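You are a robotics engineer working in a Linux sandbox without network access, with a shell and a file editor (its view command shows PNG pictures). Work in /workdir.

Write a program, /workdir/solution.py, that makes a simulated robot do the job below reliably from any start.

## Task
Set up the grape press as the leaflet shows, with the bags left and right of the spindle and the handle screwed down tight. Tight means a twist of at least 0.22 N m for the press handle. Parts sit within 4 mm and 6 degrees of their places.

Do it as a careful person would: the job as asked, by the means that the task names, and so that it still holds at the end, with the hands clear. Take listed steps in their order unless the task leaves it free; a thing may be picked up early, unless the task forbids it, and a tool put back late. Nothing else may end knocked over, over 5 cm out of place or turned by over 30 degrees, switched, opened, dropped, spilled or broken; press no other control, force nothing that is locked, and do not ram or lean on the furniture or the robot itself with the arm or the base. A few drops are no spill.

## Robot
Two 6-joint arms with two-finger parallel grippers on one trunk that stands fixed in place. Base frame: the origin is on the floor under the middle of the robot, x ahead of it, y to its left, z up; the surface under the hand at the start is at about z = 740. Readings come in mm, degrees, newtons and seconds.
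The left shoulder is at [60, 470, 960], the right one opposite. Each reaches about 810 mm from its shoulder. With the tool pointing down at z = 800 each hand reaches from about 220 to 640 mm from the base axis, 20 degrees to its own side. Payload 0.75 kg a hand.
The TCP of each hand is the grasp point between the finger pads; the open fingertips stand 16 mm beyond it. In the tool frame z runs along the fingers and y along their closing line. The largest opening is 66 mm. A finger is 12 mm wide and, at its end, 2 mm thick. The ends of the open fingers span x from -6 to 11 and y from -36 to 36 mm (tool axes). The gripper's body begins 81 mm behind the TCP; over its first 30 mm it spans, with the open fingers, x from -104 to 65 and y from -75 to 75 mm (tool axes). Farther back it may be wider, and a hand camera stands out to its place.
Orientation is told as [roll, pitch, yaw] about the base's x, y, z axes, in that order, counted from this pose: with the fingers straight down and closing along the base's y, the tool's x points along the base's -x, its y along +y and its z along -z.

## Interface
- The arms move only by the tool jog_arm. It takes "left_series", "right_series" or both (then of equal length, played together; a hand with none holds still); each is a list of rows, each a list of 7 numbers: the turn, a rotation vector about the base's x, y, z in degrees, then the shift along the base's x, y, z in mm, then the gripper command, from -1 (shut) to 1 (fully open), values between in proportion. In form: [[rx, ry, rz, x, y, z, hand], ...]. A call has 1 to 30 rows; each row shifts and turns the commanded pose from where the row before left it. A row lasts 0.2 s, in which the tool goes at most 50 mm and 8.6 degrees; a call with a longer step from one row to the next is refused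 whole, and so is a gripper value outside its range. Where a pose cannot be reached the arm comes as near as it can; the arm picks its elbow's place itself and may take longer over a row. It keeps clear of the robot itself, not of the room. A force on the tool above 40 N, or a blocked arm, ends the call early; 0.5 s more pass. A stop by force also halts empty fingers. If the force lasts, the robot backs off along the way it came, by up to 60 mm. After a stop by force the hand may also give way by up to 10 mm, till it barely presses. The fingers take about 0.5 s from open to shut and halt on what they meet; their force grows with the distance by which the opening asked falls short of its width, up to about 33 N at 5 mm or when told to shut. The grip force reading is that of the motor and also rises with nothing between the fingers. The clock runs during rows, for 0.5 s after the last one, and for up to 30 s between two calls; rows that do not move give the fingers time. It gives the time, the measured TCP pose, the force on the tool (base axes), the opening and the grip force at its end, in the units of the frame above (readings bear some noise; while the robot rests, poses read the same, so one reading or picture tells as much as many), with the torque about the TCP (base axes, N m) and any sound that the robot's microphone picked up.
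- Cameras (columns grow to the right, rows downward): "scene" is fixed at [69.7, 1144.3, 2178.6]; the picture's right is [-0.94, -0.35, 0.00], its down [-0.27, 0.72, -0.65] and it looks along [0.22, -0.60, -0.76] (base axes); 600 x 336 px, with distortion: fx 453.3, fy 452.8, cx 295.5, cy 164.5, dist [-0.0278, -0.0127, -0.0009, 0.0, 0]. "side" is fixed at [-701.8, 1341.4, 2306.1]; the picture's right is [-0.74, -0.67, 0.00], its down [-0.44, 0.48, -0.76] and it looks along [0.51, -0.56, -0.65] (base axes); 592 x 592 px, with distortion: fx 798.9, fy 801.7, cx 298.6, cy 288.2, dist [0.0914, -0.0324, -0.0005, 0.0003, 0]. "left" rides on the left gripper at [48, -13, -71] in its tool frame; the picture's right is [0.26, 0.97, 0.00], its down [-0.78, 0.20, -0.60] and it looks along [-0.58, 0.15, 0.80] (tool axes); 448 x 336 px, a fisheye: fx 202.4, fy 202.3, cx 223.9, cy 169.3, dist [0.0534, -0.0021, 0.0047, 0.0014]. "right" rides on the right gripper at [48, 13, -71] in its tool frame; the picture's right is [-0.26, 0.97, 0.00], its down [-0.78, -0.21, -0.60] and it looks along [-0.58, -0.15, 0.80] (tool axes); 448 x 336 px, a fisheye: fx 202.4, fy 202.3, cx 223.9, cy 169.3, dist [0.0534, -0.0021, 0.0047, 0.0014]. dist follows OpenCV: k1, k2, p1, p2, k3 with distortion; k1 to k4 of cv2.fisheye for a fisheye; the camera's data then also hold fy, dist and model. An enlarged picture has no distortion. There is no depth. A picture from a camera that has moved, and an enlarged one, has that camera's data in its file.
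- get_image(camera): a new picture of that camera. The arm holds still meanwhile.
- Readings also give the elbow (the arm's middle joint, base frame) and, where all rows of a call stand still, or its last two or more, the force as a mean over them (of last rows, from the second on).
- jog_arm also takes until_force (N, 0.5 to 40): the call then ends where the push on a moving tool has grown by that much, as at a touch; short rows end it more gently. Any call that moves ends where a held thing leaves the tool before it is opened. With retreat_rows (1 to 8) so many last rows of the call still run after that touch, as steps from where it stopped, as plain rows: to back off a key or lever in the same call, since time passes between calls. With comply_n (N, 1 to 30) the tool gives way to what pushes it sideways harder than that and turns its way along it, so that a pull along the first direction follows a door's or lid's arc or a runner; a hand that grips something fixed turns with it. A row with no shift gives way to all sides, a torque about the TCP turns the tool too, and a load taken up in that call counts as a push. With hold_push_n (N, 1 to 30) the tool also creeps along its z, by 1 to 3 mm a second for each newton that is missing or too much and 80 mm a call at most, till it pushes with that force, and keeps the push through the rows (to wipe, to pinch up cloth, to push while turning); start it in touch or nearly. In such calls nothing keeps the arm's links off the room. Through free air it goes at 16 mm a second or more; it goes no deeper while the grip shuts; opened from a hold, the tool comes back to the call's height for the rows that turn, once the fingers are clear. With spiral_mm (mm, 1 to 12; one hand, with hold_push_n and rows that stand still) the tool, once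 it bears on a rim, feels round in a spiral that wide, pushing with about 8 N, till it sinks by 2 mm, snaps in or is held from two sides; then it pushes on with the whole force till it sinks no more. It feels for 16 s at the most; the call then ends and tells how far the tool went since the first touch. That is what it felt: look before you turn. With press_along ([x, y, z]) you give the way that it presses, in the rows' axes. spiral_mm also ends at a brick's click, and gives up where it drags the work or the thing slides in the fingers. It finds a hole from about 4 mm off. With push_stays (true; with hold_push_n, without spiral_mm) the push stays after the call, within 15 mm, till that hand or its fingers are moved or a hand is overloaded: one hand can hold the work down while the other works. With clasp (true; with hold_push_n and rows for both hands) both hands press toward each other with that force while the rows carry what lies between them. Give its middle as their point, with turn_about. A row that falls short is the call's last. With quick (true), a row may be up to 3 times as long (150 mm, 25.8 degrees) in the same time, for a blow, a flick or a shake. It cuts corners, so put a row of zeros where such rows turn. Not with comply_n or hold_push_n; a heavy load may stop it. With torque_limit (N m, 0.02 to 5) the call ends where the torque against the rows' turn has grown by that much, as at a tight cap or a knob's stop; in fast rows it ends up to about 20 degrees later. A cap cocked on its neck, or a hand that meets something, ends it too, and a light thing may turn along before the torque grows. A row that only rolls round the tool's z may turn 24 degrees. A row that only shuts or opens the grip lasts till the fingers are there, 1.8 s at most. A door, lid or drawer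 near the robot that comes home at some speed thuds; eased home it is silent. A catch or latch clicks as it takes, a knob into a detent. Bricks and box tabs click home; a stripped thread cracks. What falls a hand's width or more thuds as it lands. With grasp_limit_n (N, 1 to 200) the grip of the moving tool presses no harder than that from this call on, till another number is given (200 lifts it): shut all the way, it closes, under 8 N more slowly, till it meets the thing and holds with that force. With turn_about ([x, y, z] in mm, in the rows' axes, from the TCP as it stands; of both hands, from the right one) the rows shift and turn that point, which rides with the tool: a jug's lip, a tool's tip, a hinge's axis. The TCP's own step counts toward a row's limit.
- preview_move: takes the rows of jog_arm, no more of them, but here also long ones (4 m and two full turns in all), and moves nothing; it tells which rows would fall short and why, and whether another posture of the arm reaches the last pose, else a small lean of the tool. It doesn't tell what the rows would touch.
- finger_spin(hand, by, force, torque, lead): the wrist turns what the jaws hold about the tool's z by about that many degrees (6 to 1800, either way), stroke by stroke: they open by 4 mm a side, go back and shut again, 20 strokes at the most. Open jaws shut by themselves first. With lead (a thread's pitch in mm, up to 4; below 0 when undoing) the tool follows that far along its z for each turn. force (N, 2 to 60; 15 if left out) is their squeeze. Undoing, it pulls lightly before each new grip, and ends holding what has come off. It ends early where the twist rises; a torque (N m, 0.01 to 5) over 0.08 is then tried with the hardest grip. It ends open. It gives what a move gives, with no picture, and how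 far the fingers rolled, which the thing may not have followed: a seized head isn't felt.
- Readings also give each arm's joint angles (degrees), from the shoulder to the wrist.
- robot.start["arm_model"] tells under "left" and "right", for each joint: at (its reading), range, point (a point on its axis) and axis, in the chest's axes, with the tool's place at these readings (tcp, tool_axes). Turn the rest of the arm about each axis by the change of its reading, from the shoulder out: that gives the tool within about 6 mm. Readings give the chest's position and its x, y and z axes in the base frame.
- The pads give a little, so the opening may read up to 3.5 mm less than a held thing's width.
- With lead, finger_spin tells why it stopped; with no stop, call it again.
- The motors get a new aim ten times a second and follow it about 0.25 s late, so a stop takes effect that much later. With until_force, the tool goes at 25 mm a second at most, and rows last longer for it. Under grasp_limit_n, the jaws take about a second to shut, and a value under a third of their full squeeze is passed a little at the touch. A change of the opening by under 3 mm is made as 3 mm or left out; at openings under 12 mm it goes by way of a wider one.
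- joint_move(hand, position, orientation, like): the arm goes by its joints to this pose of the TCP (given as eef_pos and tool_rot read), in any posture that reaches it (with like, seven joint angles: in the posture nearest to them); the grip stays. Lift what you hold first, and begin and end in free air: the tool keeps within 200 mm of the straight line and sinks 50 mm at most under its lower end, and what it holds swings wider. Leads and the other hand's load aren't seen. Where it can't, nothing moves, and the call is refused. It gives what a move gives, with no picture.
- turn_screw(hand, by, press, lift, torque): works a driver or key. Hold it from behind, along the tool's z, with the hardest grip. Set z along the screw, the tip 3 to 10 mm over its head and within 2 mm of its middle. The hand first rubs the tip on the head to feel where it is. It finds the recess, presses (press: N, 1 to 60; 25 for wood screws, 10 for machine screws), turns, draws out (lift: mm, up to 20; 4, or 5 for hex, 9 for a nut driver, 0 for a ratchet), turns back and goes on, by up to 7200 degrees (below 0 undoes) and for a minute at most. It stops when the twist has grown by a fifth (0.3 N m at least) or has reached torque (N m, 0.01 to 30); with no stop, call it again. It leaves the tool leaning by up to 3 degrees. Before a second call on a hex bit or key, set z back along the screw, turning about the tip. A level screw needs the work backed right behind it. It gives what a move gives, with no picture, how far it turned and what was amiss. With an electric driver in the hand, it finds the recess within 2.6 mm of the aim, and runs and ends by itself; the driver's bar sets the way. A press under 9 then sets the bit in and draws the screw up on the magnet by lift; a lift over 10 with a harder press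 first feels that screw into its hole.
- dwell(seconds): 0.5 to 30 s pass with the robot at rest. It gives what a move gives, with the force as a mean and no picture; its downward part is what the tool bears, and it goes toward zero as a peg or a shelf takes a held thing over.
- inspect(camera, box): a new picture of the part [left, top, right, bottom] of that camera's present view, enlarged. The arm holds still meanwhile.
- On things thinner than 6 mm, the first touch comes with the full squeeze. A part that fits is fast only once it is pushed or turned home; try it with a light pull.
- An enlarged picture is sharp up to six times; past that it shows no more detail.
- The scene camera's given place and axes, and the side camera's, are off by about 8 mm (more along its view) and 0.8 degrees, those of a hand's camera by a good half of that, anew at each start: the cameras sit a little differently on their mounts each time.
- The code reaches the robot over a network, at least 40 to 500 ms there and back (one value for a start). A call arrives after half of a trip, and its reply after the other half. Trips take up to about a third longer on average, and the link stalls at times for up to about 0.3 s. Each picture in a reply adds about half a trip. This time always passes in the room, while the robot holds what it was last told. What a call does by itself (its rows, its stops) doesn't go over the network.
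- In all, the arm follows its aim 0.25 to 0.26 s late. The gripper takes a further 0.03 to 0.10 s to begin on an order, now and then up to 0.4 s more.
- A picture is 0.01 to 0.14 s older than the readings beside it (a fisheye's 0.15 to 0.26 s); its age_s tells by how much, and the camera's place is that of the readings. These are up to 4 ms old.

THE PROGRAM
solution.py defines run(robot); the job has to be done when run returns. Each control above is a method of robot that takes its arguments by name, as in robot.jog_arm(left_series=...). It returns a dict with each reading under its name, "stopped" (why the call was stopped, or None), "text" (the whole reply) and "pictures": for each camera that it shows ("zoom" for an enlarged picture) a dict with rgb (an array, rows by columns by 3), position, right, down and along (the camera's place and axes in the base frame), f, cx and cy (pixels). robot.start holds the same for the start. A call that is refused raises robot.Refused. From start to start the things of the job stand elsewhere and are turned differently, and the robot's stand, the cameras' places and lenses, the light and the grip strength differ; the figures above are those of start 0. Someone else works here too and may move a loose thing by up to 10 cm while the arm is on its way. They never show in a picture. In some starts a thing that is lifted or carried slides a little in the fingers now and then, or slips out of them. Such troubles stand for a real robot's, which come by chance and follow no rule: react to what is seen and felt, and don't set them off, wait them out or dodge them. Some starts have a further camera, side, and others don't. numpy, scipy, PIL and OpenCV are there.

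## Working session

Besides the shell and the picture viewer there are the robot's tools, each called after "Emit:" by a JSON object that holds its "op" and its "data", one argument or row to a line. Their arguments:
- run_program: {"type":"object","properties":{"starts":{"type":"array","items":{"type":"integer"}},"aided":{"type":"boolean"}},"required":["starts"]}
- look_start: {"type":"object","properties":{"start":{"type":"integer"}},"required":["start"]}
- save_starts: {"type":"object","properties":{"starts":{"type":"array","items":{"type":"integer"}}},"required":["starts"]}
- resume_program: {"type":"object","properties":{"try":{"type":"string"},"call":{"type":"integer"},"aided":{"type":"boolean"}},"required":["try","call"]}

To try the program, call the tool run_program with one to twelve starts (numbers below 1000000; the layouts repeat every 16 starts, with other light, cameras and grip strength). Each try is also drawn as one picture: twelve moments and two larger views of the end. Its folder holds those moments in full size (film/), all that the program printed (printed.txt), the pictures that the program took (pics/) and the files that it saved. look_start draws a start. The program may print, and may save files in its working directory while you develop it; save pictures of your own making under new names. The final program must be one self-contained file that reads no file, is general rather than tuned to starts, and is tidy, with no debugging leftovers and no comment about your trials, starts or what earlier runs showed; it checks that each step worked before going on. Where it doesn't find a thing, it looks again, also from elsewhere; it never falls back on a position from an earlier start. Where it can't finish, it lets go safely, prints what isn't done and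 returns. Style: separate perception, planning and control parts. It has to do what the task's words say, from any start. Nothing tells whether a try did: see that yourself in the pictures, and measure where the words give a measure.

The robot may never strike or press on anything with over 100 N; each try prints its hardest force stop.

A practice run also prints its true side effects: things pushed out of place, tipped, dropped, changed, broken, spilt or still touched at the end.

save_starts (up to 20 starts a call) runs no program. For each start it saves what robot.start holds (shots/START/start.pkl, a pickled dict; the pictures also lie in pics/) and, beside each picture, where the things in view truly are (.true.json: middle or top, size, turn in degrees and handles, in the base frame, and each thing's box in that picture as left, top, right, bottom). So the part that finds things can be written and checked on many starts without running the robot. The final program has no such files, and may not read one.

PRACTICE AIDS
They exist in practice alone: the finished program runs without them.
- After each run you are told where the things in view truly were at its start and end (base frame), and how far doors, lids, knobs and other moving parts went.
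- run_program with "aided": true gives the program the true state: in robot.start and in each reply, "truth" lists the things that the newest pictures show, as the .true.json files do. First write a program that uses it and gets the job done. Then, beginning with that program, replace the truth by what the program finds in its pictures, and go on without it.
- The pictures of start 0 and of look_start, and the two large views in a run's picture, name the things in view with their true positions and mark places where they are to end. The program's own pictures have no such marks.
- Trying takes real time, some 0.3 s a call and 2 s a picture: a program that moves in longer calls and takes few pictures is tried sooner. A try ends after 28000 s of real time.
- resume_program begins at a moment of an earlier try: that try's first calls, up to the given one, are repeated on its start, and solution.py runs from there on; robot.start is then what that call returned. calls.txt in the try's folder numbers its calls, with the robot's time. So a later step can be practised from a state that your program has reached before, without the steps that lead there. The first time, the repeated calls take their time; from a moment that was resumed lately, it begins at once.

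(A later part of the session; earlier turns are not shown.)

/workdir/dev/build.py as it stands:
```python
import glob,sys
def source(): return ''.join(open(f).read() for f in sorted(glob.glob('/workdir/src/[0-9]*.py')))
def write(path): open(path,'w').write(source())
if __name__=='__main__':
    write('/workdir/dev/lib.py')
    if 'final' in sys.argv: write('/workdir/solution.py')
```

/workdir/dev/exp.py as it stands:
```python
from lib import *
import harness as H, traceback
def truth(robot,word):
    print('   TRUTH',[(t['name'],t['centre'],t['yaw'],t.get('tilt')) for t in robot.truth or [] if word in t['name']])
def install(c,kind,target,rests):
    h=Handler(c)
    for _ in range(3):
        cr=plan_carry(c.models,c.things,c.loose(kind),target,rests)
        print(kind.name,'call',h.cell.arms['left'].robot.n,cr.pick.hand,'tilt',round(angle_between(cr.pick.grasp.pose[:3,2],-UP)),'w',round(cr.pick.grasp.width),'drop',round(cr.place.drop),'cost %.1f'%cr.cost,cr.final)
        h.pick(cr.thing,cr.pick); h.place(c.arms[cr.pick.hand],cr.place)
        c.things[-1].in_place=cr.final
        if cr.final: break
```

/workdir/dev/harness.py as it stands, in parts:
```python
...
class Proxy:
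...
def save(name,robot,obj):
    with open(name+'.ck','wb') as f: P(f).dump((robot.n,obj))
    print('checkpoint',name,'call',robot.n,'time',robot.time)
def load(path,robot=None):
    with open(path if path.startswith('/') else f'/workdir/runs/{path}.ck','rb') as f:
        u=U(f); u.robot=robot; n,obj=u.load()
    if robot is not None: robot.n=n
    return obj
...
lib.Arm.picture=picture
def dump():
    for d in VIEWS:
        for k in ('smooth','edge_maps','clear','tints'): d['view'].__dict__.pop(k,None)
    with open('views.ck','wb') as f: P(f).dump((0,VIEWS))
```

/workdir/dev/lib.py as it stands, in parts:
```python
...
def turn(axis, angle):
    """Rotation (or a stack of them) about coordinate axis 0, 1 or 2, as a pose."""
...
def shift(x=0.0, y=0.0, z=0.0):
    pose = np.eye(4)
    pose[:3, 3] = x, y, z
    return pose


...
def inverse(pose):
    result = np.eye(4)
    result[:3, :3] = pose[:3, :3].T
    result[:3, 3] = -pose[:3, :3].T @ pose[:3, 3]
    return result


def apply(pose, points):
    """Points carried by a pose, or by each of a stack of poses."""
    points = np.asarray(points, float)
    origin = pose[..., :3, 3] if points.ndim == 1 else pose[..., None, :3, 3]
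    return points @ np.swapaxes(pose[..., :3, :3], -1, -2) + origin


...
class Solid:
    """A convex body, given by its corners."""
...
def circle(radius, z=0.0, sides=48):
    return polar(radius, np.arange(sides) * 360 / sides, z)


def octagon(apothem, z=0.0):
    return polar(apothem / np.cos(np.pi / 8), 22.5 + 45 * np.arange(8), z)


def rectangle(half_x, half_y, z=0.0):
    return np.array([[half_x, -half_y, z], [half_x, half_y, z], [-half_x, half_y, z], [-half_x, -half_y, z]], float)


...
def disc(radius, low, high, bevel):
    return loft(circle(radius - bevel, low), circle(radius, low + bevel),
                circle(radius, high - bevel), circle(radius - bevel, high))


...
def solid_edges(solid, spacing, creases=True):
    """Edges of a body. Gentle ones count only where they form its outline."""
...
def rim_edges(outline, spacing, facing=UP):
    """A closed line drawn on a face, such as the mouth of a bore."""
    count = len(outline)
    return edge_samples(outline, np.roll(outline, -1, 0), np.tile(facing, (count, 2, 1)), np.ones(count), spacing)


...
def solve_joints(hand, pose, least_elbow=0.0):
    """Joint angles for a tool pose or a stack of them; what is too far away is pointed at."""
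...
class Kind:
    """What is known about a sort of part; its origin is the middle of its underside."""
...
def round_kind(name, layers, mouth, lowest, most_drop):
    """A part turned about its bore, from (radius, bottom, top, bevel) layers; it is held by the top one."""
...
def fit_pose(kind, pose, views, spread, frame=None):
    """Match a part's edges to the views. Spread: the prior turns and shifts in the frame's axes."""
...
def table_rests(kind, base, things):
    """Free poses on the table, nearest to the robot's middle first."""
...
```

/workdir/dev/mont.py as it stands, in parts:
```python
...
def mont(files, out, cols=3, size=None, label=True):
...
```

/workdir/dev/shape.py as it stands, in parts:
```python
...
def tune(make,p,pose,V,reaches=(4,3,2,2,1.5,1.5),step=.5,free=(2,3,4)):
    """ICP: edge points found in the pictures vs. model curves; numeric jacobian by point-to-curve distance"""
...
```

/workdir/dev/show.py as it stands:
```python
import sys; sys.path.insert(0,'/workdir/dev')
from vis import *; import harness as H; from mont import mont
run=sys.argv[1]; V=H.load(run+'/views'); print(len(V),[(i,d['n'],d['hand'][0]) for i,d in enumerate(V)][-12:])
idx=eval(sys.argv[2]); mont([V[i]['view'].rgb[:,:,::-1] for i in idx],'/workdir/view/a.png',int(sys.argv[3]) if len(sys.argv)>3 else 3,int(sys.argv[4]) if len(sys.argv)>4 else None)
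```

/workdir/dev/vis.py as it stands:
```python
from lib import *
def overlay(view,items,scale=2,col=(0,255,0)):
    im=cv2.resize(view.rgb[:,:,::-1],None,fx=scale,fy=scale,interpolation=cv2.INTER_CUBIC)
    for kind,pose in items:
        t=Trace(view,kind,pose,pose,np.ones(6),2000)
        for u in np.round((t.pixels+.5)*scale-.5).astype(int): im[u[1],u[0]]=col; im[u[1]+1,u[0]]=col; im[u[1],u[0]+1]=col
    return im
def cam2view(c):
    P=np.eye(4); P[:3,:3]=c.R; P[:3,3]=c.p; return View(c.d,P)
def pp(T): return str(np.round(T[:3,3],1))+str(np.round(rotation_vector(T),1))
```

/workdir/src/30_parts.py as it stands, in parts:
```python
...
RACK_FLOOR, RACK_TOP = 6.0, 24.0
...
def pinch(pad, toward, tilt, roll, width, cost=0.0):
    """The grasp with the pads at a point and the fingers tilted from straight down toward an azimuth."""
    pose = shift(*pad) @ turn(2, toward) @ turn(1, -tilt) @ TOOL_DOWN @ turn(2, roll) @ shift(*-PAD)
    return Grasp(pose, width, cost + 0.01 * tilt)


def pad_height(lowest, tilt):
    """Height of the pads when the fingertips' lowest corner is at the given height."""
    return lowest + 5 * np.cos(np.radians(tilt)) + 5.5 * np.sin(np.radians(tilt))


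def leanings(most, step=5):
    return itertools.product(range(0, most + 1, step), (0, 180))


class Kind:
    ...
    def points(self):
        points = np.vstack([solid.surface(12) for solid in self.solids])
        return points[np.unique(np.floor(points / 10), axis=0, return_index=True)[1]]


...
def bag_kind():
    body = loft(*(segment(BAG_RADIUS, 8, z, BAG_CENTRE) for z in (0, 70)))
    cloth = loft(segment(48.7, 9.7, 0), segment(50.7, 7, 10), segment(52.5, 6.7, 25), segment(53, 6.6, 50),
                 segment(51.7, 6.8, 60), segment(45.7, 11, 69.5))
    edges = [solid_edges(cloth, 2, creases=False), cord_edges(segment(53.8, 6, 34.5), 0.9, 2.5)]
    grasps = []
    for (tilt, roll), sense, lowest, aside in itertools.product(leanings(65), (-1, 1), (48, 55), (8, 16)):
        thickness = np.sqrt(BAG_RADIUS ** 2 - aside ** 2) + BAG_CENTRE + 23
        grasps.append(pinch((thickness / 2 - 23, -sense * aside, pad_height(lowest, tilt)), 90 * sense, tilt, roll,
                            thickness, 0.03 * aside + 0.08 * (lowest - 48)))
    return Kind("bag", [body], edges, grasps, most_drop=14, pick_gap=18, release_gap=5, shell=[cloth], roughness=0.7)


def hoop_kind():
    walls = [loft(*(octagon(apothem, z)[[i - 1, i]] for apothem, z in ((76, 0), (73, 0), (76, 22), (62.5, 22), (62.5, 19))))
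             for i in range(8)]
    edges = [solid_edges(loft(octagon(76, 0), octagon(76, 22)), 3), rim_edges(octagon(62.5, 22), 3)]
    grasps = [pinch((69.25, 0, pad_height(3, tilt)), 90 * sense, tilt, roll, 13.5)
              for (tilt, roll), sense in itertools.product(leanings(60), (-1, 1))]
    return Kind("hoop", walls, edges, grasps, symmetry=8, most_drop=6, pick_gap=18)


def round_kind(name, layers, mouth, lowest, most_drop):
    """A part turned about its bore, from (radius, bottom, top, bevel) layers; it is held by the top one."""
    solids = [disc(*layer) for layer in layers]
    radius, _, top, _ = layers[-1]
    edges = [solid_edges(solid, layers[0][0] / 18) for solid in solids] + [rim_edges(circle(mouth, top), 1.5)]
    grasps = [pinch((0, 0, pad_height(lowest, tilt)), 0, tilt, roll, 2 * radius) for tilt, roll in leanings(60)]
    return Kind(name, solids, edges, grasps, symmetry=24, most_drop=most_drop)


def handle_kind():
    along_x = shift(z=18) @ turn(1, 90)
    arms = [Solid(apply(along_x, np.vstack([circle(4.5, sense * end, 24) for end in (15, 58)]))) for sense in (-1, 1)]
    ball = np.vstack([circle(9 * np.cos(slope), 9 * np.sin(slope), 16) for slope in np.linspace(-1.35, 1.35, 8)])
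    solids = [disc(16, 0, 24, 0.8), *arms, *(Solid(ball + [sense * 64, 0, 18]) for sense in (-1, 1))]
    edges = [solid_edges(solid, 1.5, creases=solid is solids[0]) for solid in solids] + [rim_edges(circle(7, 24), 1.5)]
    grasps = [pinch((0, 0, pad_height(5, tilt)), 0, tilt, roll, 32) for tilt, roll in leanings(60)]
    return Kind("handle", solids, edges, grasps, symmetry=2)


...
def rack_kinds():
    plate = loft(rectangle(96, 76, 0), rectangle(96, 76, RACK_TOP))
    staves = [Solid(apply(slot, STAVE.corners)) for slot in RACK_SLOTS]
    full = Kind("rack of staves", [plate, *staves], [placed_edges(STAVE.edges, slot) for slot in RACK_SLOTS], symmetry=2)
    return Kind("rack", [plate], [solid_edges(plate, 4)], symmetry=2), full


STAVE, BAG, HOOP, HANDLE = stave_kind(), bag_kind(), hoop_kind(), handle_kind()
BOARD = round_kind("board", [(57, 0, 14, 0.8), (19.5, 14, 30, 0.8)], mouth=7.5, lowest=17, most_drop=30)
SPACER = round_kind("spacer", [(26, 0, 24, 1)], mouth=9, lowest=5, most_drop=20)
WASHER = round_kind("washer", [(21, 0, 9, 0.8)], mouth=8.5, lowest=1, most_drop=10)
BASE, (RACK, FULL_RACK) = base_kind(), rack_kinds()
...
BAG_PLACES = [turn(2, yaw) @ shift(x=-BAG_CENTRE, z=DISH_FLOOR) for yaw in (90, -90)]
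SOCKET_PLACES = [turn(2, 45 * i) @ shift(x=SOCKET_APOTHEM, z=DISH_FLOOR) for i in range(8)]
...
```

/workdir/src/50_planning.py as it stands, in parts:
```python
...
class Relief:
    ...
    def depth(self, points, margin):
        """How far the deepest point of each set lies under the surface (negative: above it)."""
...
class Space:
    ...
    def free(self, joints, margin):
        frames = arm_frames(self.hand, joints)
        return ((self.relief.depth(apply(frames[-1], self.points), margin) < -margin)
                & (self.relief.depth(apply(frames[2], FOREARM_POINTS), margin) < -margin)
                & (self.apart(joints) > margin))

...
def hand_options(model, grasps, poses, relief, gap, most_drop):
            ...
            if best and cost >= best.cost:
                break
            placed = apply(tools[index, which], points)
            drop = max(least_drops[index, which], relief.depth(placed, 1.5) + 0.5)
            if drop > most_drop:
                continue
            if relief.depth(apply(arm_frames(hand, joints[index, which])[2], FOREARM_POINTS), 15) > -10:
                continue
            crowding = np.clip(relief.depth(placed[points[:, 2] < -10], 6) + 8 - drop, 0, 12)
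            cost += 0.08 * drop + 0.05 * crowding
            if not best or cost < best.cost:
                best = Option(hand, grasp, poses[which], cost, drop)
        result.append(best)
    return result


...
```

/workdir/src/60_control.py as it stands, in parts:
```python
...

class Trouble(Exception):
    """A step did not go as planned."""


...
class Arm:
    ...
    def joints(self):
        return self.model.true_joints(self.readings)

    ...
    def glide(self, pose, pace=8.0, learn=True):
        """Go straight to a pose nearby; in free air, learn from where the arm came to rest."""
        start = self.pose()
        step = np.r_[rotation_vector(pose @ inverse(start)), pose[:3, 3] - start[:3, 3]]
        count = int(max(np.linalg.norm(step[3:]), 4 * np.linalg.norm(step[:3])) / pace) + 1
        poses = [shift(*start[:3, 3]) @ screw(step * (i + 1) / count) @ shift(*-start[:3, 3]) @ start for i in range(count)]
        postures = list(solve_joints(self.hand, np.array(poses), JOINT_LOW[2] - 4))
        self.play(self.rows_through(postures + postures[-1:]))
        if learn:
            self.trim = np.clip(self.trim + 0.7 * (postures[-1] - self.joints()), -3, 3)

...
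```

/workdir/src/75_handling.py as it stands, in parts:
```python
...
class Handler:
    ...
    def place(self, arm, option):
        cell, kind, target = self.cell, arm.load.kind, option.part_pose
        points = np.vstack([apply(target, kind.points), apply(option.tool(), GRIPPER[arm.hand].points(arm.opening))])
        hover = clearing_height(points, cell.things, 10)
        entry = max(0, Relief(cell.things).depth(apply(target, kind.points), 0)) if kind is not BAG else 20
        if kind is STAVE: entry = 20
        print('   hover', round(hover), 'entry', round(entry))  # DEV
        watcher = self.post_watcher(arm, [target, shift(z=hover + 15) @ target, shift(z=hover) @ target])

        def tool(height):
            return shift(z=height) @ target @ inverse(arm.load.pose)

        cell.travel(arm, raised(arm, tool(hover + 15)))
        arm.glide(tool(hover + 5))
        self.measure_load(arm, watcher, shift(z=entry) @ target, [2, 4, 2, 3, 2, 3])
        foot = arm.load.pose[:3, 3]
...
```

View /workdir/view/a.png

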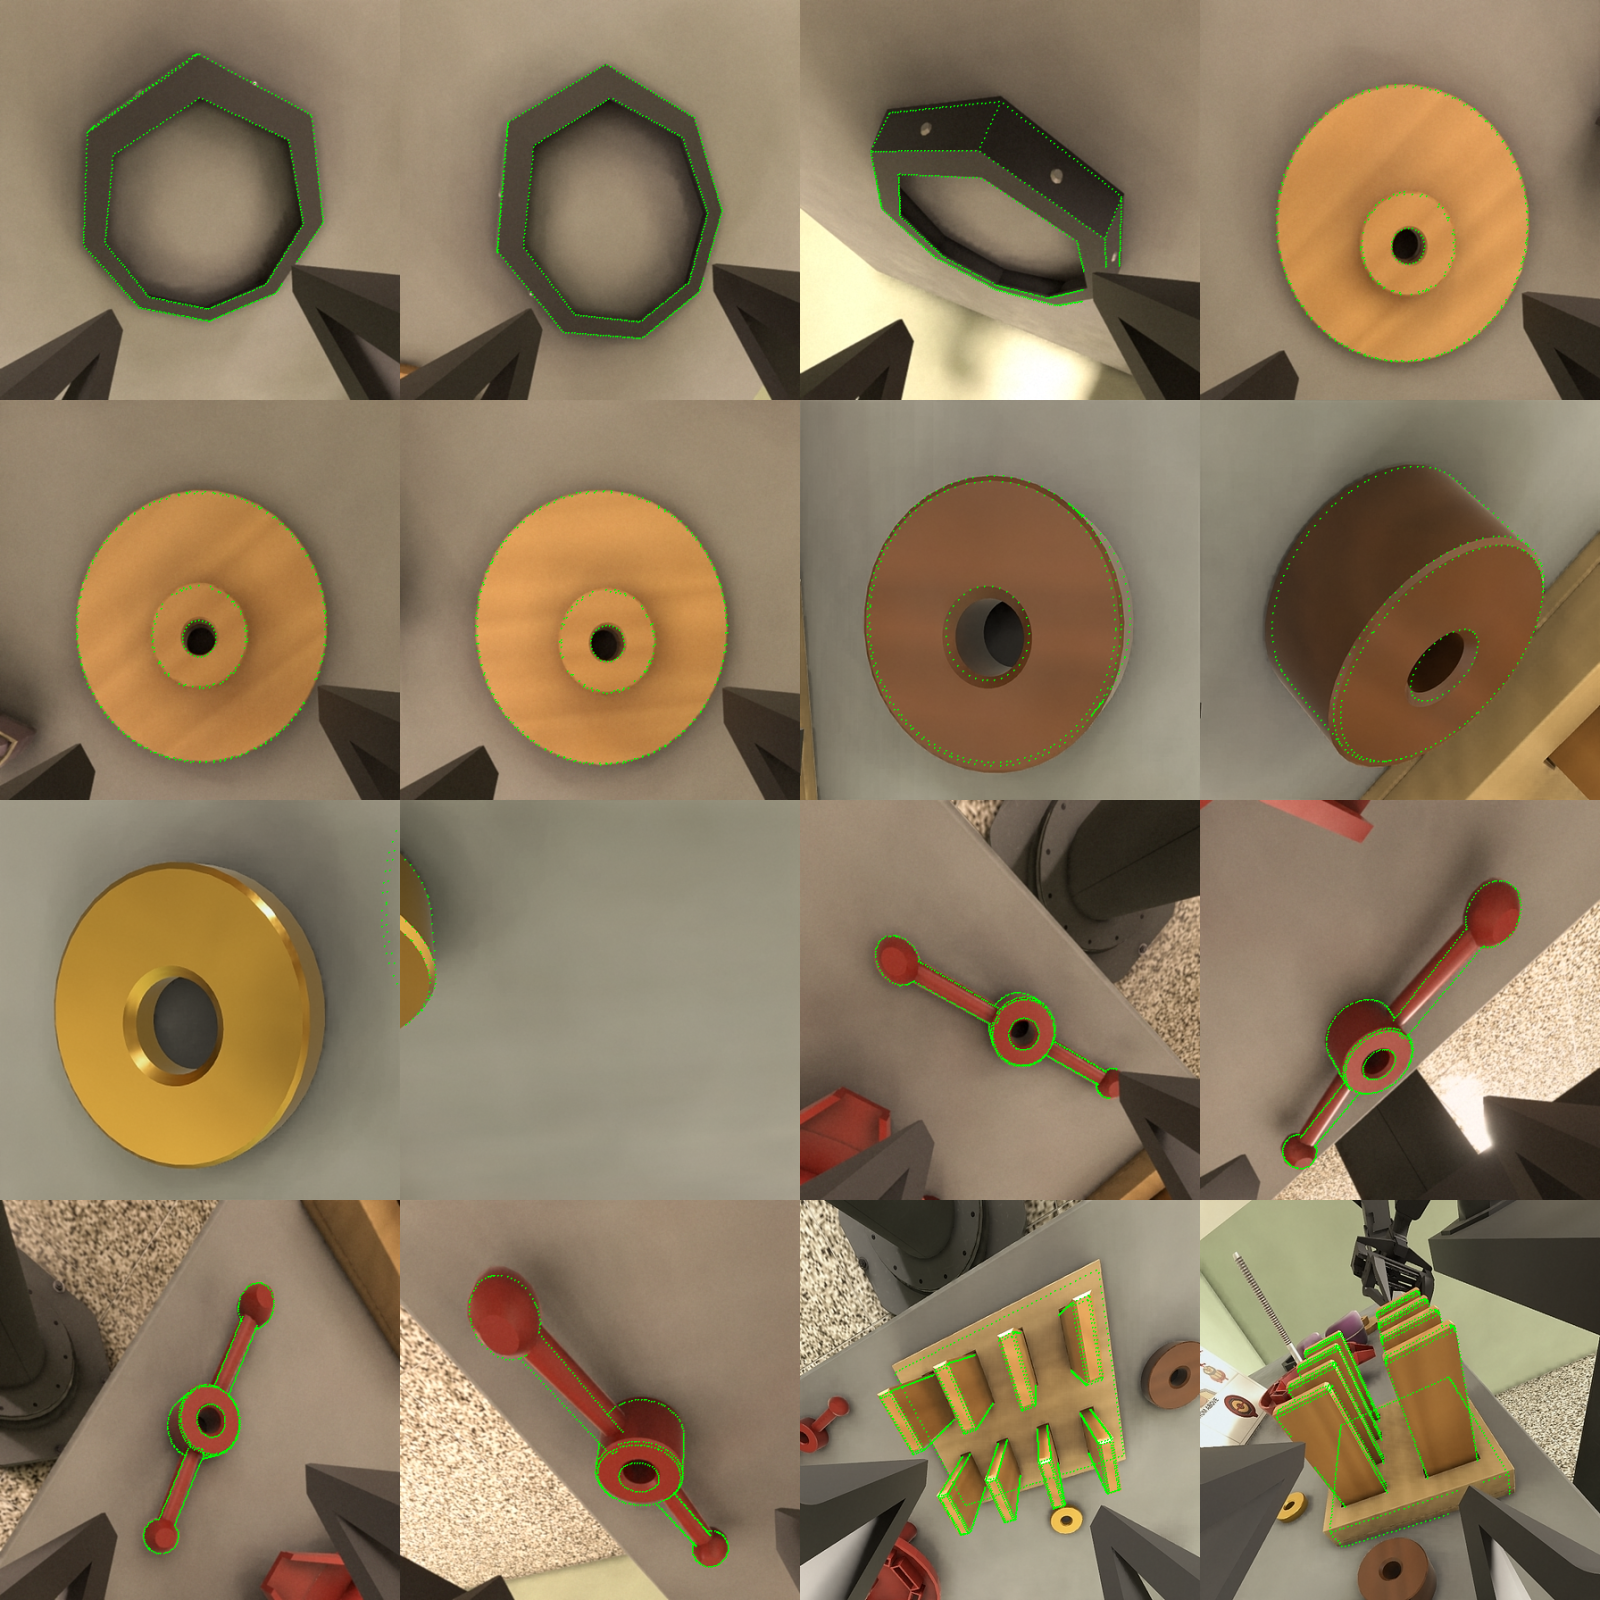

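```bash
cd /workdir; cat > /tmp/a.py <<'E'
exec(open('/workdir/dev/shape.py').read())
S=H.load('013_start9/shapes'); ims=[]
def go(name,make,p,free=(2,3,4),idx=(0,2,4),sel=None):
    t,V=S[name]; P=t.pose; q=p
    if sel: V=[V[i] for i in sel]
    for it in range(3):
        k=make(q); sh=[]
        for v in V:
            f=fit_pose(k,P,[v],[.2,.2,.5,2,2,.7] if it==0 else [.1,.1,.1,.4,.4,.4]); v.pose=P@inverse(f.pose)@v.pose; sh.append(f.share)
        print(name,q,np.round(sh,2))
        q,_,c=tune(make,q,P,V,(3,2,1.5),free=())
    ims.extend(overlay(V[i],[(make(q),P)],1) for i in idx)
def rk(layers,m,b=7):
    k=round_kind('b',layers,m,15,1); top=layers[-1][2]
    k.edges=np.vstack([k.edges,rim_edges(circle(b,top-(m-b)),1.5)]); return k
go('board',lambda p:rk([(p[0],0,p[1],p[5]),(p[2],p[1],p[3],p[5])],p[4]),[57,14,20,30,9,1],idx=(1,3))
go('spacer',lambda p:rk([(p[0],0,p[1],p[3])],p[2]),[26,24,9,1],idx=(0,3))
go('washer',lambda p:rk([(p[0],0,p[1],p[3])],p[2]),[21,9,9,1],sel=[0],idx=(0,))
def handle(p):
    R,h,m,za,ra,rk,xk,bev=p
    along_x = shift(z=za) @ turn(1, 90)
    arms = [Solid(apply(along_x, np.vstack([circle(ra, sense * end, 24) for end in (15, 58)]))) for sense in (-1, 1)]
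    ball = np.vstack([circle(rk * np.cos(slope), rk * np.sin(slope), 16) for slope in np.radians([-60,-30,0,30,60])])
    solids = [disc(R, 0, h, bev), *arms, *(Solid(ball + [sense * xk, 0, za]) for sense in (-1, 1))]
    return Kind('h',solids,[solid_edges(solid, 1, creases=solid is solids[0]) for solid in solids] + [rim_edges(circle(m, h), 1)])
go('handle',handle,[17,22,8,18,4.5,9,64.5,1],idx=(2,4,6))
mont(ims,'view/a.png',4,448)
E
python3 /tmp/a.py | sed 's/np.float64//g'
```

```text
board [57, 14, 20, 30, 9, 1] [0.46 0.76 0.44 0.7  0.45 0.76]
board [57.13 14.13 20.08 30.09  7.58  1.05] [0.58 0.84 0.54 0.78 0.54 0.85]
board [57.26 14.26 20.14 30.16  7.5   1.12] [0.55 0.85 0.48 0.74 0.49 0.82]
spacer [26, 24, 9, 1] [0.75 0.42 0.82 0.79 0.75]
spacer [26.   24.03  8.94  0.84] [0.88 0.78 0.96 0.91 0.92]
spacer [26.   24.04  8.94  0.83] [0.89 0.8  0.95 0.92 0.92]
washer [21, 9, 9, 1] [0.5]
washer [21.02  9.03  9.03  1.07] [0.5]
washer [21.04  9.11  9.1   1.11] [0.5]
handle [17, 22, 8, 18, 4.5, 9, 64.5, 1] [0.74 0.69 0.59 0.59 0.57 0.64 0.59 0.73]
handle [17.   21.98  7.95 17.93  4.43  9.27 64.24  0.82] [0.71 0.7  0.64 0.64 0.63 0.7  0.63 0.77]
handle [17.01 21.99  7.94 17.87  4.38  9.31 64.2   0.82] [0.7  0.71 0.65 0.64 0.63 0.72 0.63 0.77]
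```

View /workdir/view/a.png

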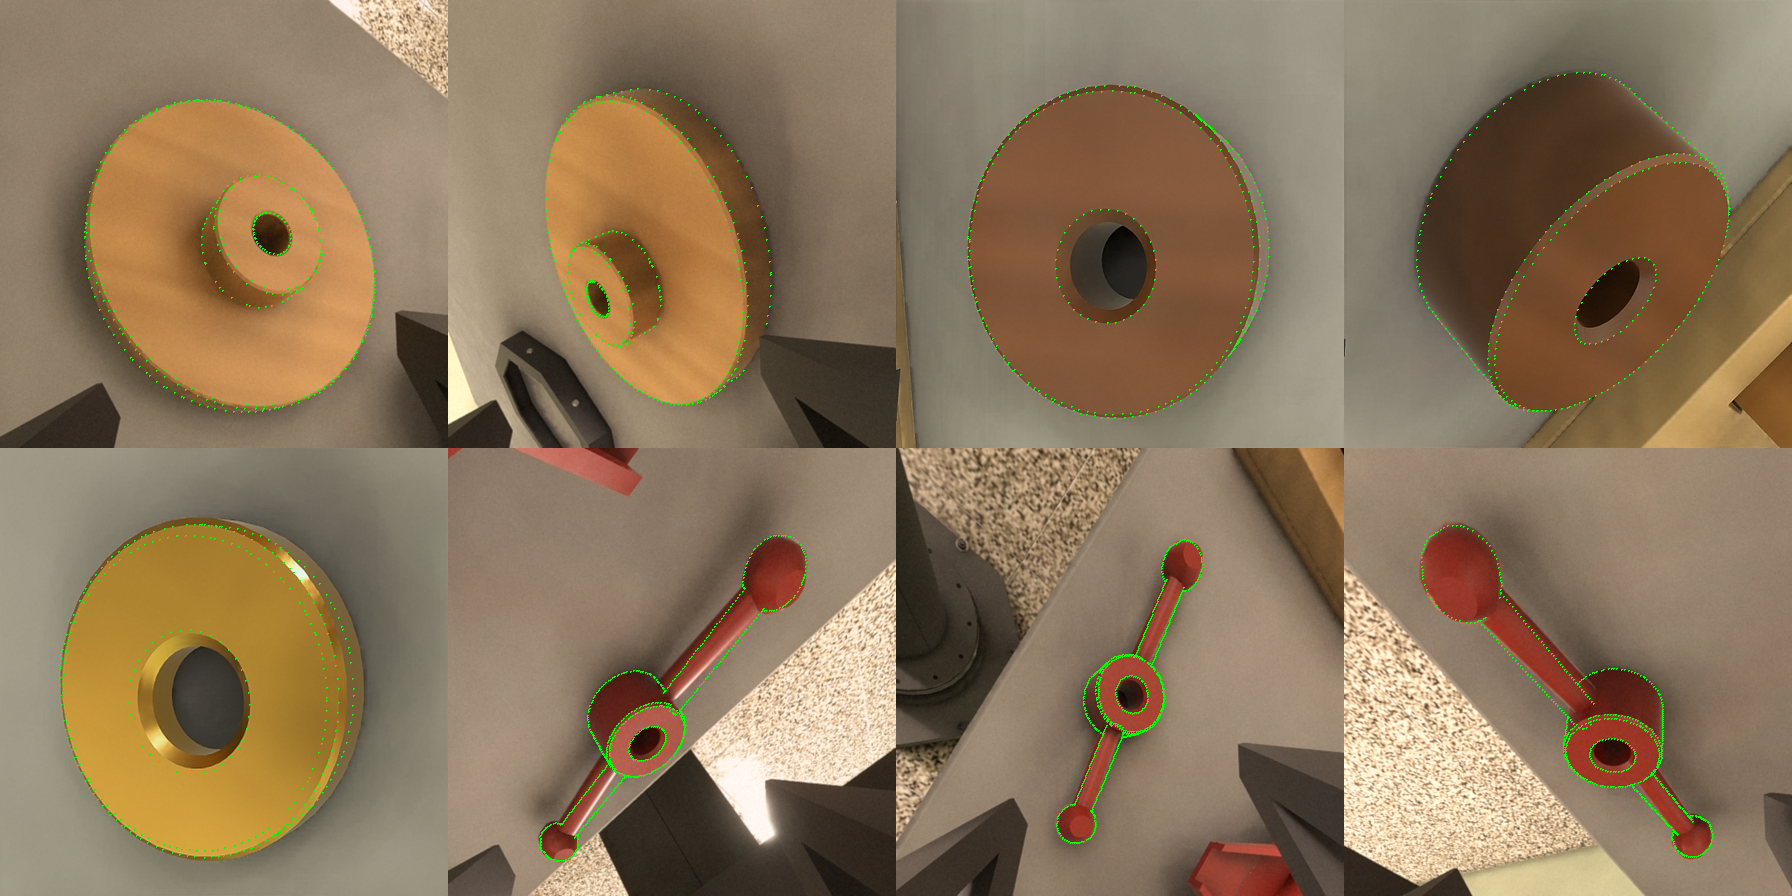

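```bash
cd /workdir; python3 - <<'E'
def sub(f,a,b,n=1):
    s=open(f).read(); assert a in s,(f,a); open(f,'w').write(s.replace(a,b) if n==0 else s.replace(a,b,n))
P='src/30_parts.py'
sub(P,'''    edges = [solid_edges(solid, layers[0][0] / 18) for solid in solids] + [rim_edges(circle(mouth, top), 1.5)]
''','''    edges = [solid_edges(solid, layers[0][0] / 18) for solid in solids]
    edges += [rim_edges(circle(mouth, top), 1.5), rim_edges(circle(7, top + 7 - mouth), 1.5)]
''')
sub(P,'[(57, 0, 14, 0.8), (19.5, 14, 30, 0.8)], mouth=7.5','[(57, 0, 14, 1), (20, 14, 30, 1)], mouth=7.6')
sub(P,'[(26, 0, 24, 1)], mouth=9','[(26, 0, 24, 0.8)], mouth=8.9')
sub(P,'[(21, 0, 9, 0.8)], mouth=8.5','[(21, 0, 9, 0.8)], mouth=8.8')
sub(P,'''    ball = np.vstack([circle(9 * np.cos(slope), 9 * np.sin(slope), 16) for slope in np.linspace(-1.35, 1.35, 8)])
    solids = [disc(16, 0, 24, 0.8), *arms, *(Solid(ball + [sense * 64, 0, 18]) for sense in (-1, 1))]
    edges = [solid_edges(solid, 1.5, creases=solid is solids[0]) for solid in solids] + [rim_edges(circle(7, 24), 1.5)]
    grasps = [pinch((0, 0, pad_height(5, tilt)), 0, tilt, roll, 32) for tilt, roll in leanings(60)]
''','''    ball = np.vstack([circle(9.2 * np.cos(slope), 9.2 * np.sin(slope), 16) for slope in np.radians(range(-60, 61, 30))])
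    solids = [disc(17, 0, 22, 0.8), *arms, *(Solid(ball + [sense * 64.2, 0, 18]) for sense in (-1, 1))]
    edges = [solid_edges(solid, 1.5, creases=solid is solids[0]) for solid in solids] + [rim_edges(circle(8, 22), 1.5)]
    grasps = [pinch((0, 0, pad_height(5, tilt)), 0, tilt, roll, 34) for tilt, roll in leanings(60)]
''')
sub(P,'(62.5, 22), (62.5, 19)','(62.8, 22), (62.8, 19)'); sub(P,'octagon(62.5, 22)','octagon(62.8, 22)')
sub(P,'rectangle(96, 76, 0), rectangle(96, 76, RACK_TOP)','rectangle(92, 80, 0), rectangle(92, 80, RACK_TOP)')
E
python3 dev/build.py
cat > solution.py <<'E'
import sys,time
sys.path.insert(0, '/workdir/dev')
from exp import *
def run(robot):
    robot=H.Proxy(robot)
    try:
        c=H.load('012_start9/survey',robot)
        for p in BAG_PLACES:
            install(c,BAG,c.base@p,lambda:table_rests(BAG,c.base,c.things)); truth(robot,'bag')
        H.save('bags',robot,c)
    except Exception: traceback.print_exc()
    finally: H.dump()
E
```

```text
(no output)
```

Emit:
{"op": "resume_program", "data": {
  "try": "runs/012_start9",
  "call": 141,
  "aided": true
}}

```text
start 9: the program ran to its end; ended at 380 s after 97 calls; force stops 0; side effects: gp pan is still touched; picture: runs/014_start9/film.png
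truly, at the start (base frame, mm): oak stave middle [338.0, 201.0, 803.0], turned -91.0 degrees; oak stave middle [337.0, 157.0, 803.0], turned -91.0 degrees; oak stave middle [335.0, 113.0, 803.0], turned -91.0 degrees; oak stave middle [334.0, 69.0, 803.0], turned -91.0 degrees; oak stave middle [418.0, 199.0, 803.0], turned -91.0 degrees; oak stave middle [417.0, 155.0, 803.0], turned -91.0 degrees; oak stave middle [415.0, 111.0, 803.0], turned -91.0 degrees; oak stave middle [414.0, 67.0, 803.0], turned -91.0 degrees; iron hoop middle [612.0, -571.0, 751.0], turned -156.0 degrees; grape bag middle [433.0, -377.0, 775.0], turned 127.0 degrees; grape bag middle [545.0, -377.0, 775.0], turned -16.0 degrees; pressing board middle [406.0, -519.0, 755.0], turned -78.0 degrees; spacer block middle [625.0, 249.0, 752.0], turned 61.0 degrees; spacer block middle [400.0, 281.0, 752.0], turned -90.0 degrees; thrust washer middle [559.0, 107.0, 744.0], turned -54.0 degrees; press handle middle [311.0, -102.0, 753.0], turned 99.0 degrees
truly, at the end (base frame, mm): oak stave middle [338.0, 201.0, 803.0], turned -91.0 degrees; oak stave middle [337.0, 157.0, 803.0], turned -91.0 degrees; oak stave middle [335.0, 113.0, 803.0], turned -91.0 degrees; oak stave middle [334.0, 69.0, 803.0], turned -91.0 degrees; oak stave middle [418.0, 199.0, 803.0], turned -91.0 degrees; oak stave middle [417.0, 155.0, 803.0], turned -91.0 degrees; oak stave middle [415.0, 111.0, 803.0], turned -91.0 degrees; oak stave middle [414.0, 67.0, 803.0], turned -91.0 degrees; iron hoop middle [612.0, -571.0, 751.0], turned -156.0 degrees; grape bag middle [511.0, -179.0, 815.0], turned -90.0 degrees; grape bag middle [514.0, -118.0, 815.0], turned 88.0 degrees; pressing board middle [406.0, -519.0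, 755.0], turned -78.0 degrees; spacer block middle [625.0, 249.0, 752.0], turned 61.0 degrees; spacer block middle [400.0, 281.0, 752.0], turned -90.0 degrees; thrust washer middle [559.0, 107.0, 744.0], turned -54.0 degrees; press handle middle [311.0, -102.0, 753.0], turned 99.0 degrees
share 0.93 n 337 d [-0.6  0.2  0.7] [-0.1 -0.  -0.1] doubt [0.1 0.1 0.1 0.1 0.1 0.1]
   anchor left share 0.90 n 165 d [-0.   1.1 -0.7] [ 0.1  0.  -0.1] doubt [0.1 0.1 0.1 0.2 0.4 0.5]
   held bag share 0.70 n 240 d [-0.5 -1.  -1. ] [-0.2  0.8 -0.6] doubt [0.4 0.4 0.3 0.2 0.2 0.3]
   entry [-0.6 -0.5  0.1]
   push 13 [ 2.1 -0.1  2.8] [-2.8, -3.3, 0.9]
   push -3 [3.5 2.6 4.6] [2.1, 2.5, 2.3]
   open 50.8
   anchor right share 0.70 n 330 d [-0.5 -0.1  0.6] [-0.2 -0.  -0.1] doubt [0.1 0.1 0.1 0.1 0.1 0.1]
   anchor left share 0.91 n 246 d [-0.3  0.7 -1.1] [ 0.2  0.  -0.1] doubt [0.1 0.1 0.1 0.2 0.3 0.4]
   placed bag share 0.80 n 253 d [ 3.7  2.1 -0.1] [ 1.5  1.  -2. ] doubt [0.5 0.4 0.3 0.1 0.2 0.3]
   TRUTH [('grape bag', [433.0, -377.0, 775.0], 127.0, 0), ('grape bag', [514.0, -118.0, 815.0], 88.0, 0)]
bag call 193 right tilt 15 w 44 drop 0 cost 1.9 True
   close bag share 0.93 n 142 d [ 0.  -1.9 -1.9] [ 0.  -0.  -0.7] doubt [0.4 0.3 0.3 0.1 0.2 0.5]
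   close bag share 0.82 n 130 d [-0.3 -0.   1.2] [0.2 0.2 0.1] doubt [0.4 0.4 0.3 0.2 0.2 0.4]
   at grasp [-0.6  0.7 -0.8]
   shut 45.1 32.4 for 43.6 [-0.4  0.5 -0.9]
   hover 193 entry 20
   anchor right share 1.00 n 21 d [-0.   0.4 -0.1] [ 0.  0. -0.] doubt [0.1 0.1 0.1 0.9 0.5 1. ]
   anchor left share 0.99 n 176 d [ 0.1  0.7 -1. ] [ 0.   0.1 -0. ] doubt [0.1 0.1 0.1 0.3 0.7 0.6]
   held bag share 0.73 n 285 d [-0.9  0.   2.1] [-0.1 -0.2  0. ] doubt [0.5 0.2 0.3 0.2 0.2 0.2]
   down 169 [ 1.2  0.7 -0.8]
   down 145 [ 0.5 -0.2  1.1]
   down 121 [0.2 0.3 0.6]
   down 98 [ 1.2 -0.1  0.6]
   down 74 [-0.9  0.7 -0.1]
   down 50 [-0.6  0.8  0.1]
   down 26 [-0.5  1.2  1.3]
   anchor right share 0.96 n 135 d [0.2 0.1 0.8] [-0.  0. -0.] doubt [0.1 0.1 0.1 0.1 0.1 0.3]
   anchor left share 0.81 n 103 d [-0.1  1.  -0.4] [ 0.   0.1 -0.1] doubt [0.1 0.1 0.1 0.3 0.5 0.6]
   held bag share 0.83 n 176 d [-0.3  0.2 -0.3] [-0.4  0.1 -0.3] doubt [0.4 0.4 0.3 0.2 0.1 0.2]
   entry [-0.  -0.3 -1.4]
   push 13 [0.  0.7 0.5] [0.2, 1.3, 2.1]
   push -3 [0.5 1.5 4.4] [-3.5, 0.2, 9.2]
   open 52.1
   anchor right share 0.89 n 325 d [ 0.2 -0.1  1.2] [-0.   0.1 -0.1] doubt [0.1 0.  0.1 0.1 0.1 0.1]
   anchor left share 0.65 n 117 d [-0.1  1.  -0.6] [ 0.1  0.  -0.1] doubt [0.1 0.1 0.1 0.2 0.4 0.5]
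   placed bag share 0.76 n 142 d [0.6 1.8 0.5] [ 0.  -0.1  0.1] doubt [1.  0.6 0.4 0.2 0.2 0.3]
   TRUTH [('grape bag', [511.0, -179.0, 815.0], -90.0, 0), ('grape bag', [514.0, -118.0, 815.0], 88.0, 0)]
checkpoint bags call 238 time 379.7
```

```bash
cd /workdir; head -24 runs/014_start9/printed.txt; python3 dev/show.py 014_start9 "range(16)" 4 380
```

```text
bag call 141 right tilt 30 w 44 drop 0 cost 1.6 True
   close bag share 0.71 n 183 d [ 2.2 -2.5  0.6] [ 0.  -0.1  2. ] doubt [0.3 0.3 0.3 0.1 0.2 0.4]
   close bag share 0.72 n 181 d [0.3 0.3 0.6] [ 0.1 -0.2 -0. ] doubt [0.3 0.3 0.3 0.1 0.2 0.4]
   at grasp [0.4 0.4 0. ]
   shut 44.0 32.6 for 43.6 [-0.1  0.4 -0.3]
   hover 193 entry 20
   anchor right share 0.92 n 284 d [-0.5 -0.4  0.1] [-0.   0.  -0.1] doubt [0.1 0.1 0.1 0.2 0.1 0.3]
   anchor left share 0.99 n 362 d [-0.2  1.  -0.9] [ 0.1  0.  -0. ] doubt [0.1 0.1 0.1 0.3 0.4 0.6]
   held bag share 0.68 n 339 d [1.4 1.5 0.4] [ 1.3 -0.2  1. ] doubt [0.3 0.2 0.4 0.2 0.2 0.1]
   down 169 [-0.4 -0.1  0.7]
   down 145 [-0.5  0.6 -0.1]
   down 121 [-1.   0.6 -1.3]
   down 98 [ 0.6  0.3 -0.7]
   down 74 [0.2 0.6 1.5]
   down 50 [0.9 0.3 1.2]
   down 26 [0.4 0.4 0.9]
   anchor right share 0.93 n 337 d [-0.6  0.2  0.7] [-0.1 -0.  -0.1] doubt [0.1 0.1 0.1 0.1 0.1 0.1]
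   anchor left share 0.90 n 165 d [-0.   1.1 -0.7] [ 0.1  0.  -0.1] doubt [0.1 0.1 0.1 0.2 0.4 0.5]
   held bag share 0.70 n 240 d [-0.5 -1.  -1. ] [-0.2  0.8 -0.6] doubt [0.4 0.4 0.3 0.2 0.2 0.3]
   entry [-0.6 -0.5  0.1]
   push 13 [ 2.1 -0.1  2.8] [-2.8, -3.3, 0.9]
   push -3 [3.5 2.6 4.6] [2.1, 2.5, 2.3]
   open 50.8
   anchor right share 0.70 n 330 d [-0.5 -0.1  0.6] [-0.2 -0.  -0.1] doubt [0.1 0.1 0.1 0.1 0.1 0.1]
16 [(4, 177, 'r'), (5, 179, 'l'), (6, 191, 'r'), (7, 193, 'l'), (8, 197, 'r'), (9, 200, 'r'), (10, 211, 'r'), (11, 213, 'l'), (12, 227, 'r'), (13, 229, 'l'), (14, 236, 'r'), (15, 238, 'l')]
```

View /workdir/view/a.png

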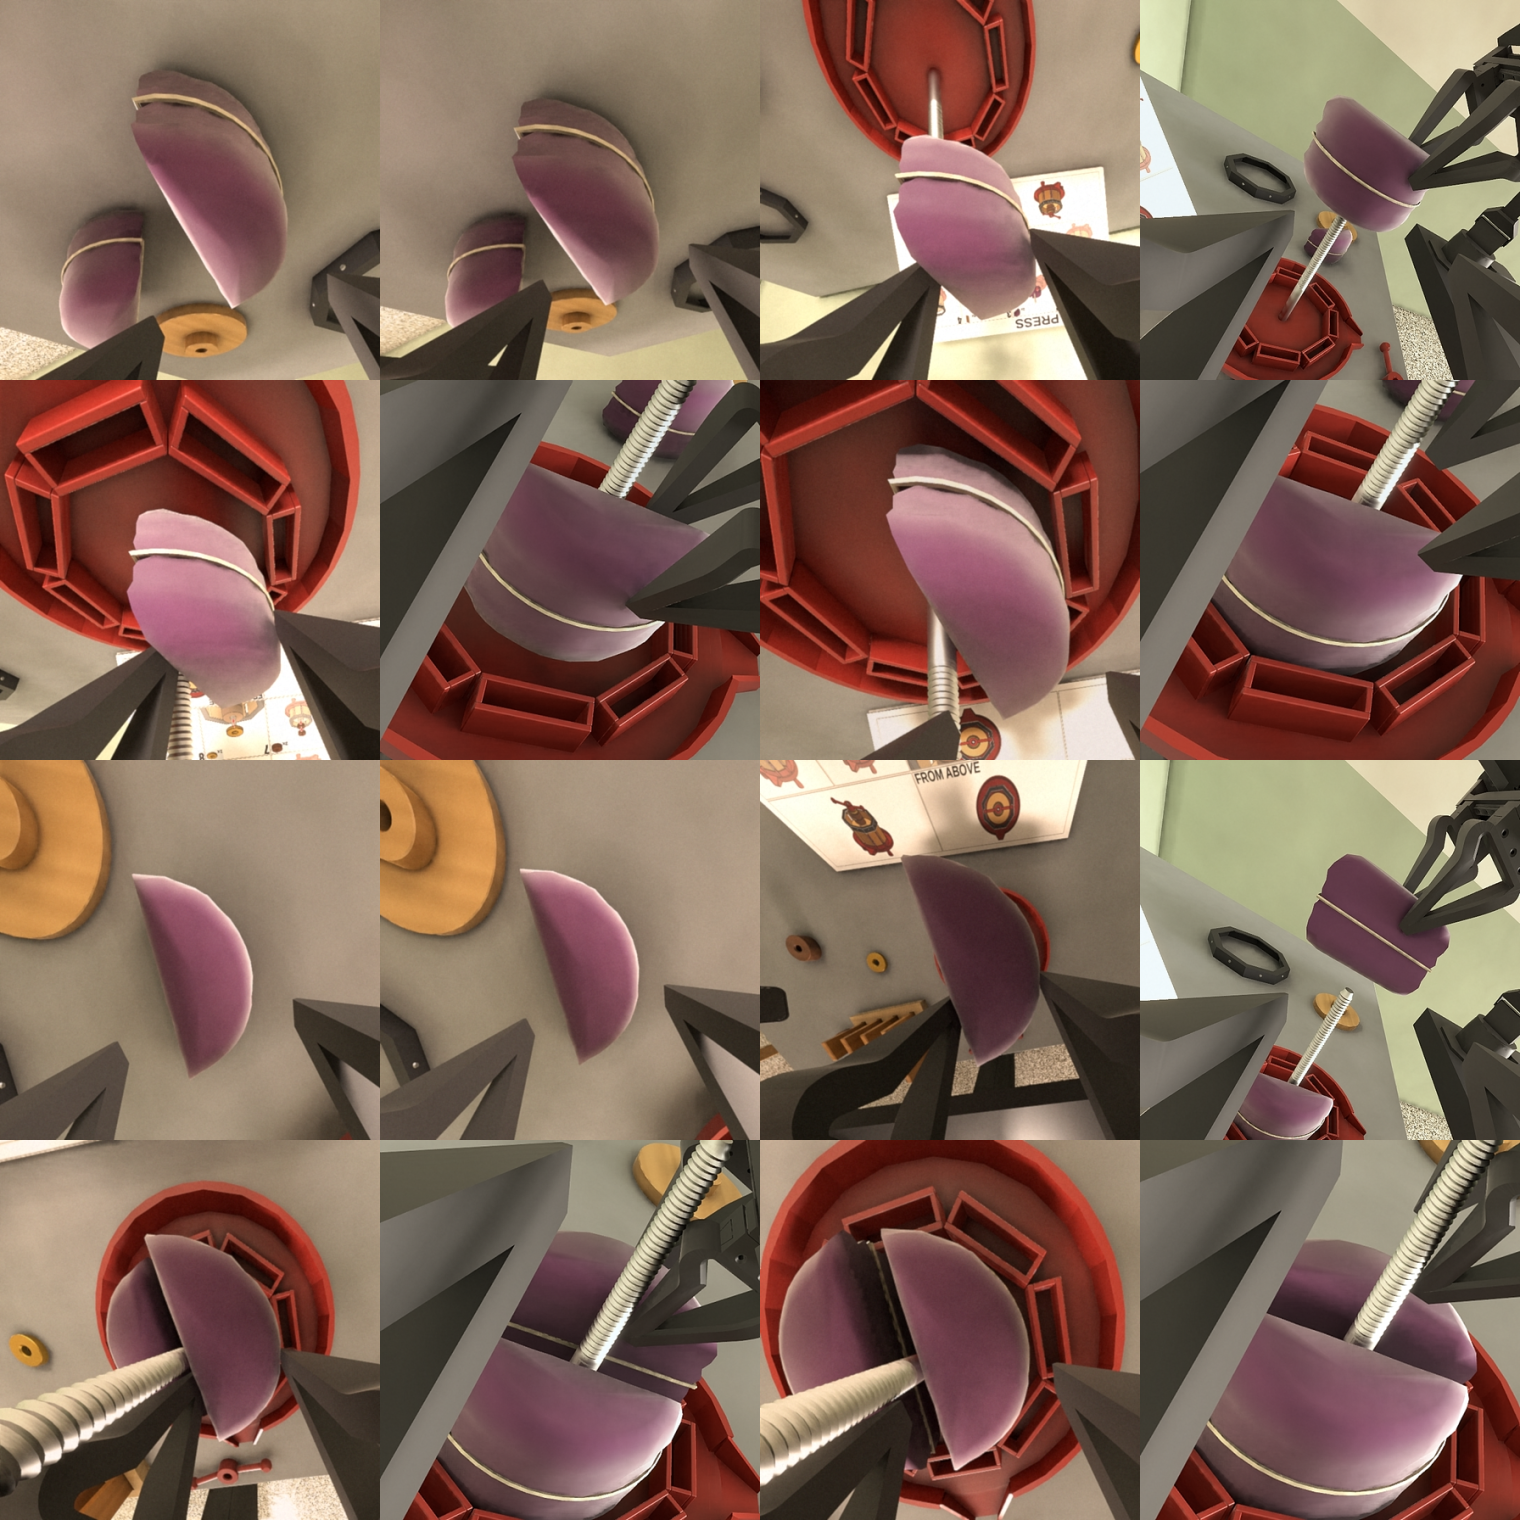

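```bash
cd /workdir; python3 - <<'E'
def sub(f,a,b,n=1):
    s=open(f).read(); assert a in s,(f,a); open(f,'w').write(s.replace(a,b) if n==0 else s.replace(a,b,n))
sub('src/50_planning.py','''            crowding = np.clip(relief.depth(placed[points[:, 2] < -10], 6) + 8 - drop, 0, 12)
''','''            crowding = sum(np.clip(relief.depth(placed[points[:, 2] < -10], margin) + margin - drop, 0, 12)
                           for margin in (3, 6))
''')
sub('src/75_handling.py','[target, shift(z=hover + 15) @ target, shift(z=hover) @ target])','[target, shift(z=hover + 15) @ target, shift(z=entry + 15) @ target])')
sub('src/30_parts.py','(48, 55), (8, 16)','(48, 54, 59), (8, 14, 19)')
sub('src/30_parts.py','0.03 * aside + 0.08 * (lowest - 48)','0.03 * aside + 0.05 * (lowest - 48)')
sub('src/60_control.py','''        if learn:
''','''        LOG.append(dict(hand=self.hand, want=postures[-1], got=self.joints(), start=solve_joints(self.hand, start), readings=self.readings, aim=solve_joints(self.hand, self.aim), trim=self.trim.copy(), direction=self.direction.copy(), learn=learn, n=self.robot.n))  # DEV
        if learn:
''')
sub('src/60_control.py','class Trouble','LOG = []  # DEV\nclass Trouble')
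sub('dev/harness.py','''def dump():
''','''def dump():
    pickle.dump(lib.LOG,open('glides.pk','wb'))
''')
E
python3 dev/build.py
cat > solution.py <<'E'
import sys,time
sys.path.insert(0, '/workdir/dev')
from exp import *
def run(robot):
    robot=H.Proxy(robot)
    try:
        c=H.load('014_start9/bags',robot); free=list(range(8))
        for i in (0,7,1,6,2,5,3,4):
            free.remove(i); install(c,STAVE,c.base@SOCKET_PLACES[i],lambda:[c.base@SOCKET_PLACES[j] for j in free])
            print('   TRUTH',[(t['centre'],t['yaw'],t.get('tilt')) for t in robot.truth if 'stave' in t['name'] and t['centre'][1]<0])
            H.save('stave%d'%i,robot,c)
    except Exception: traceback.print_exc()
    finally: H.dump()
E
```

```text
(no output)
```

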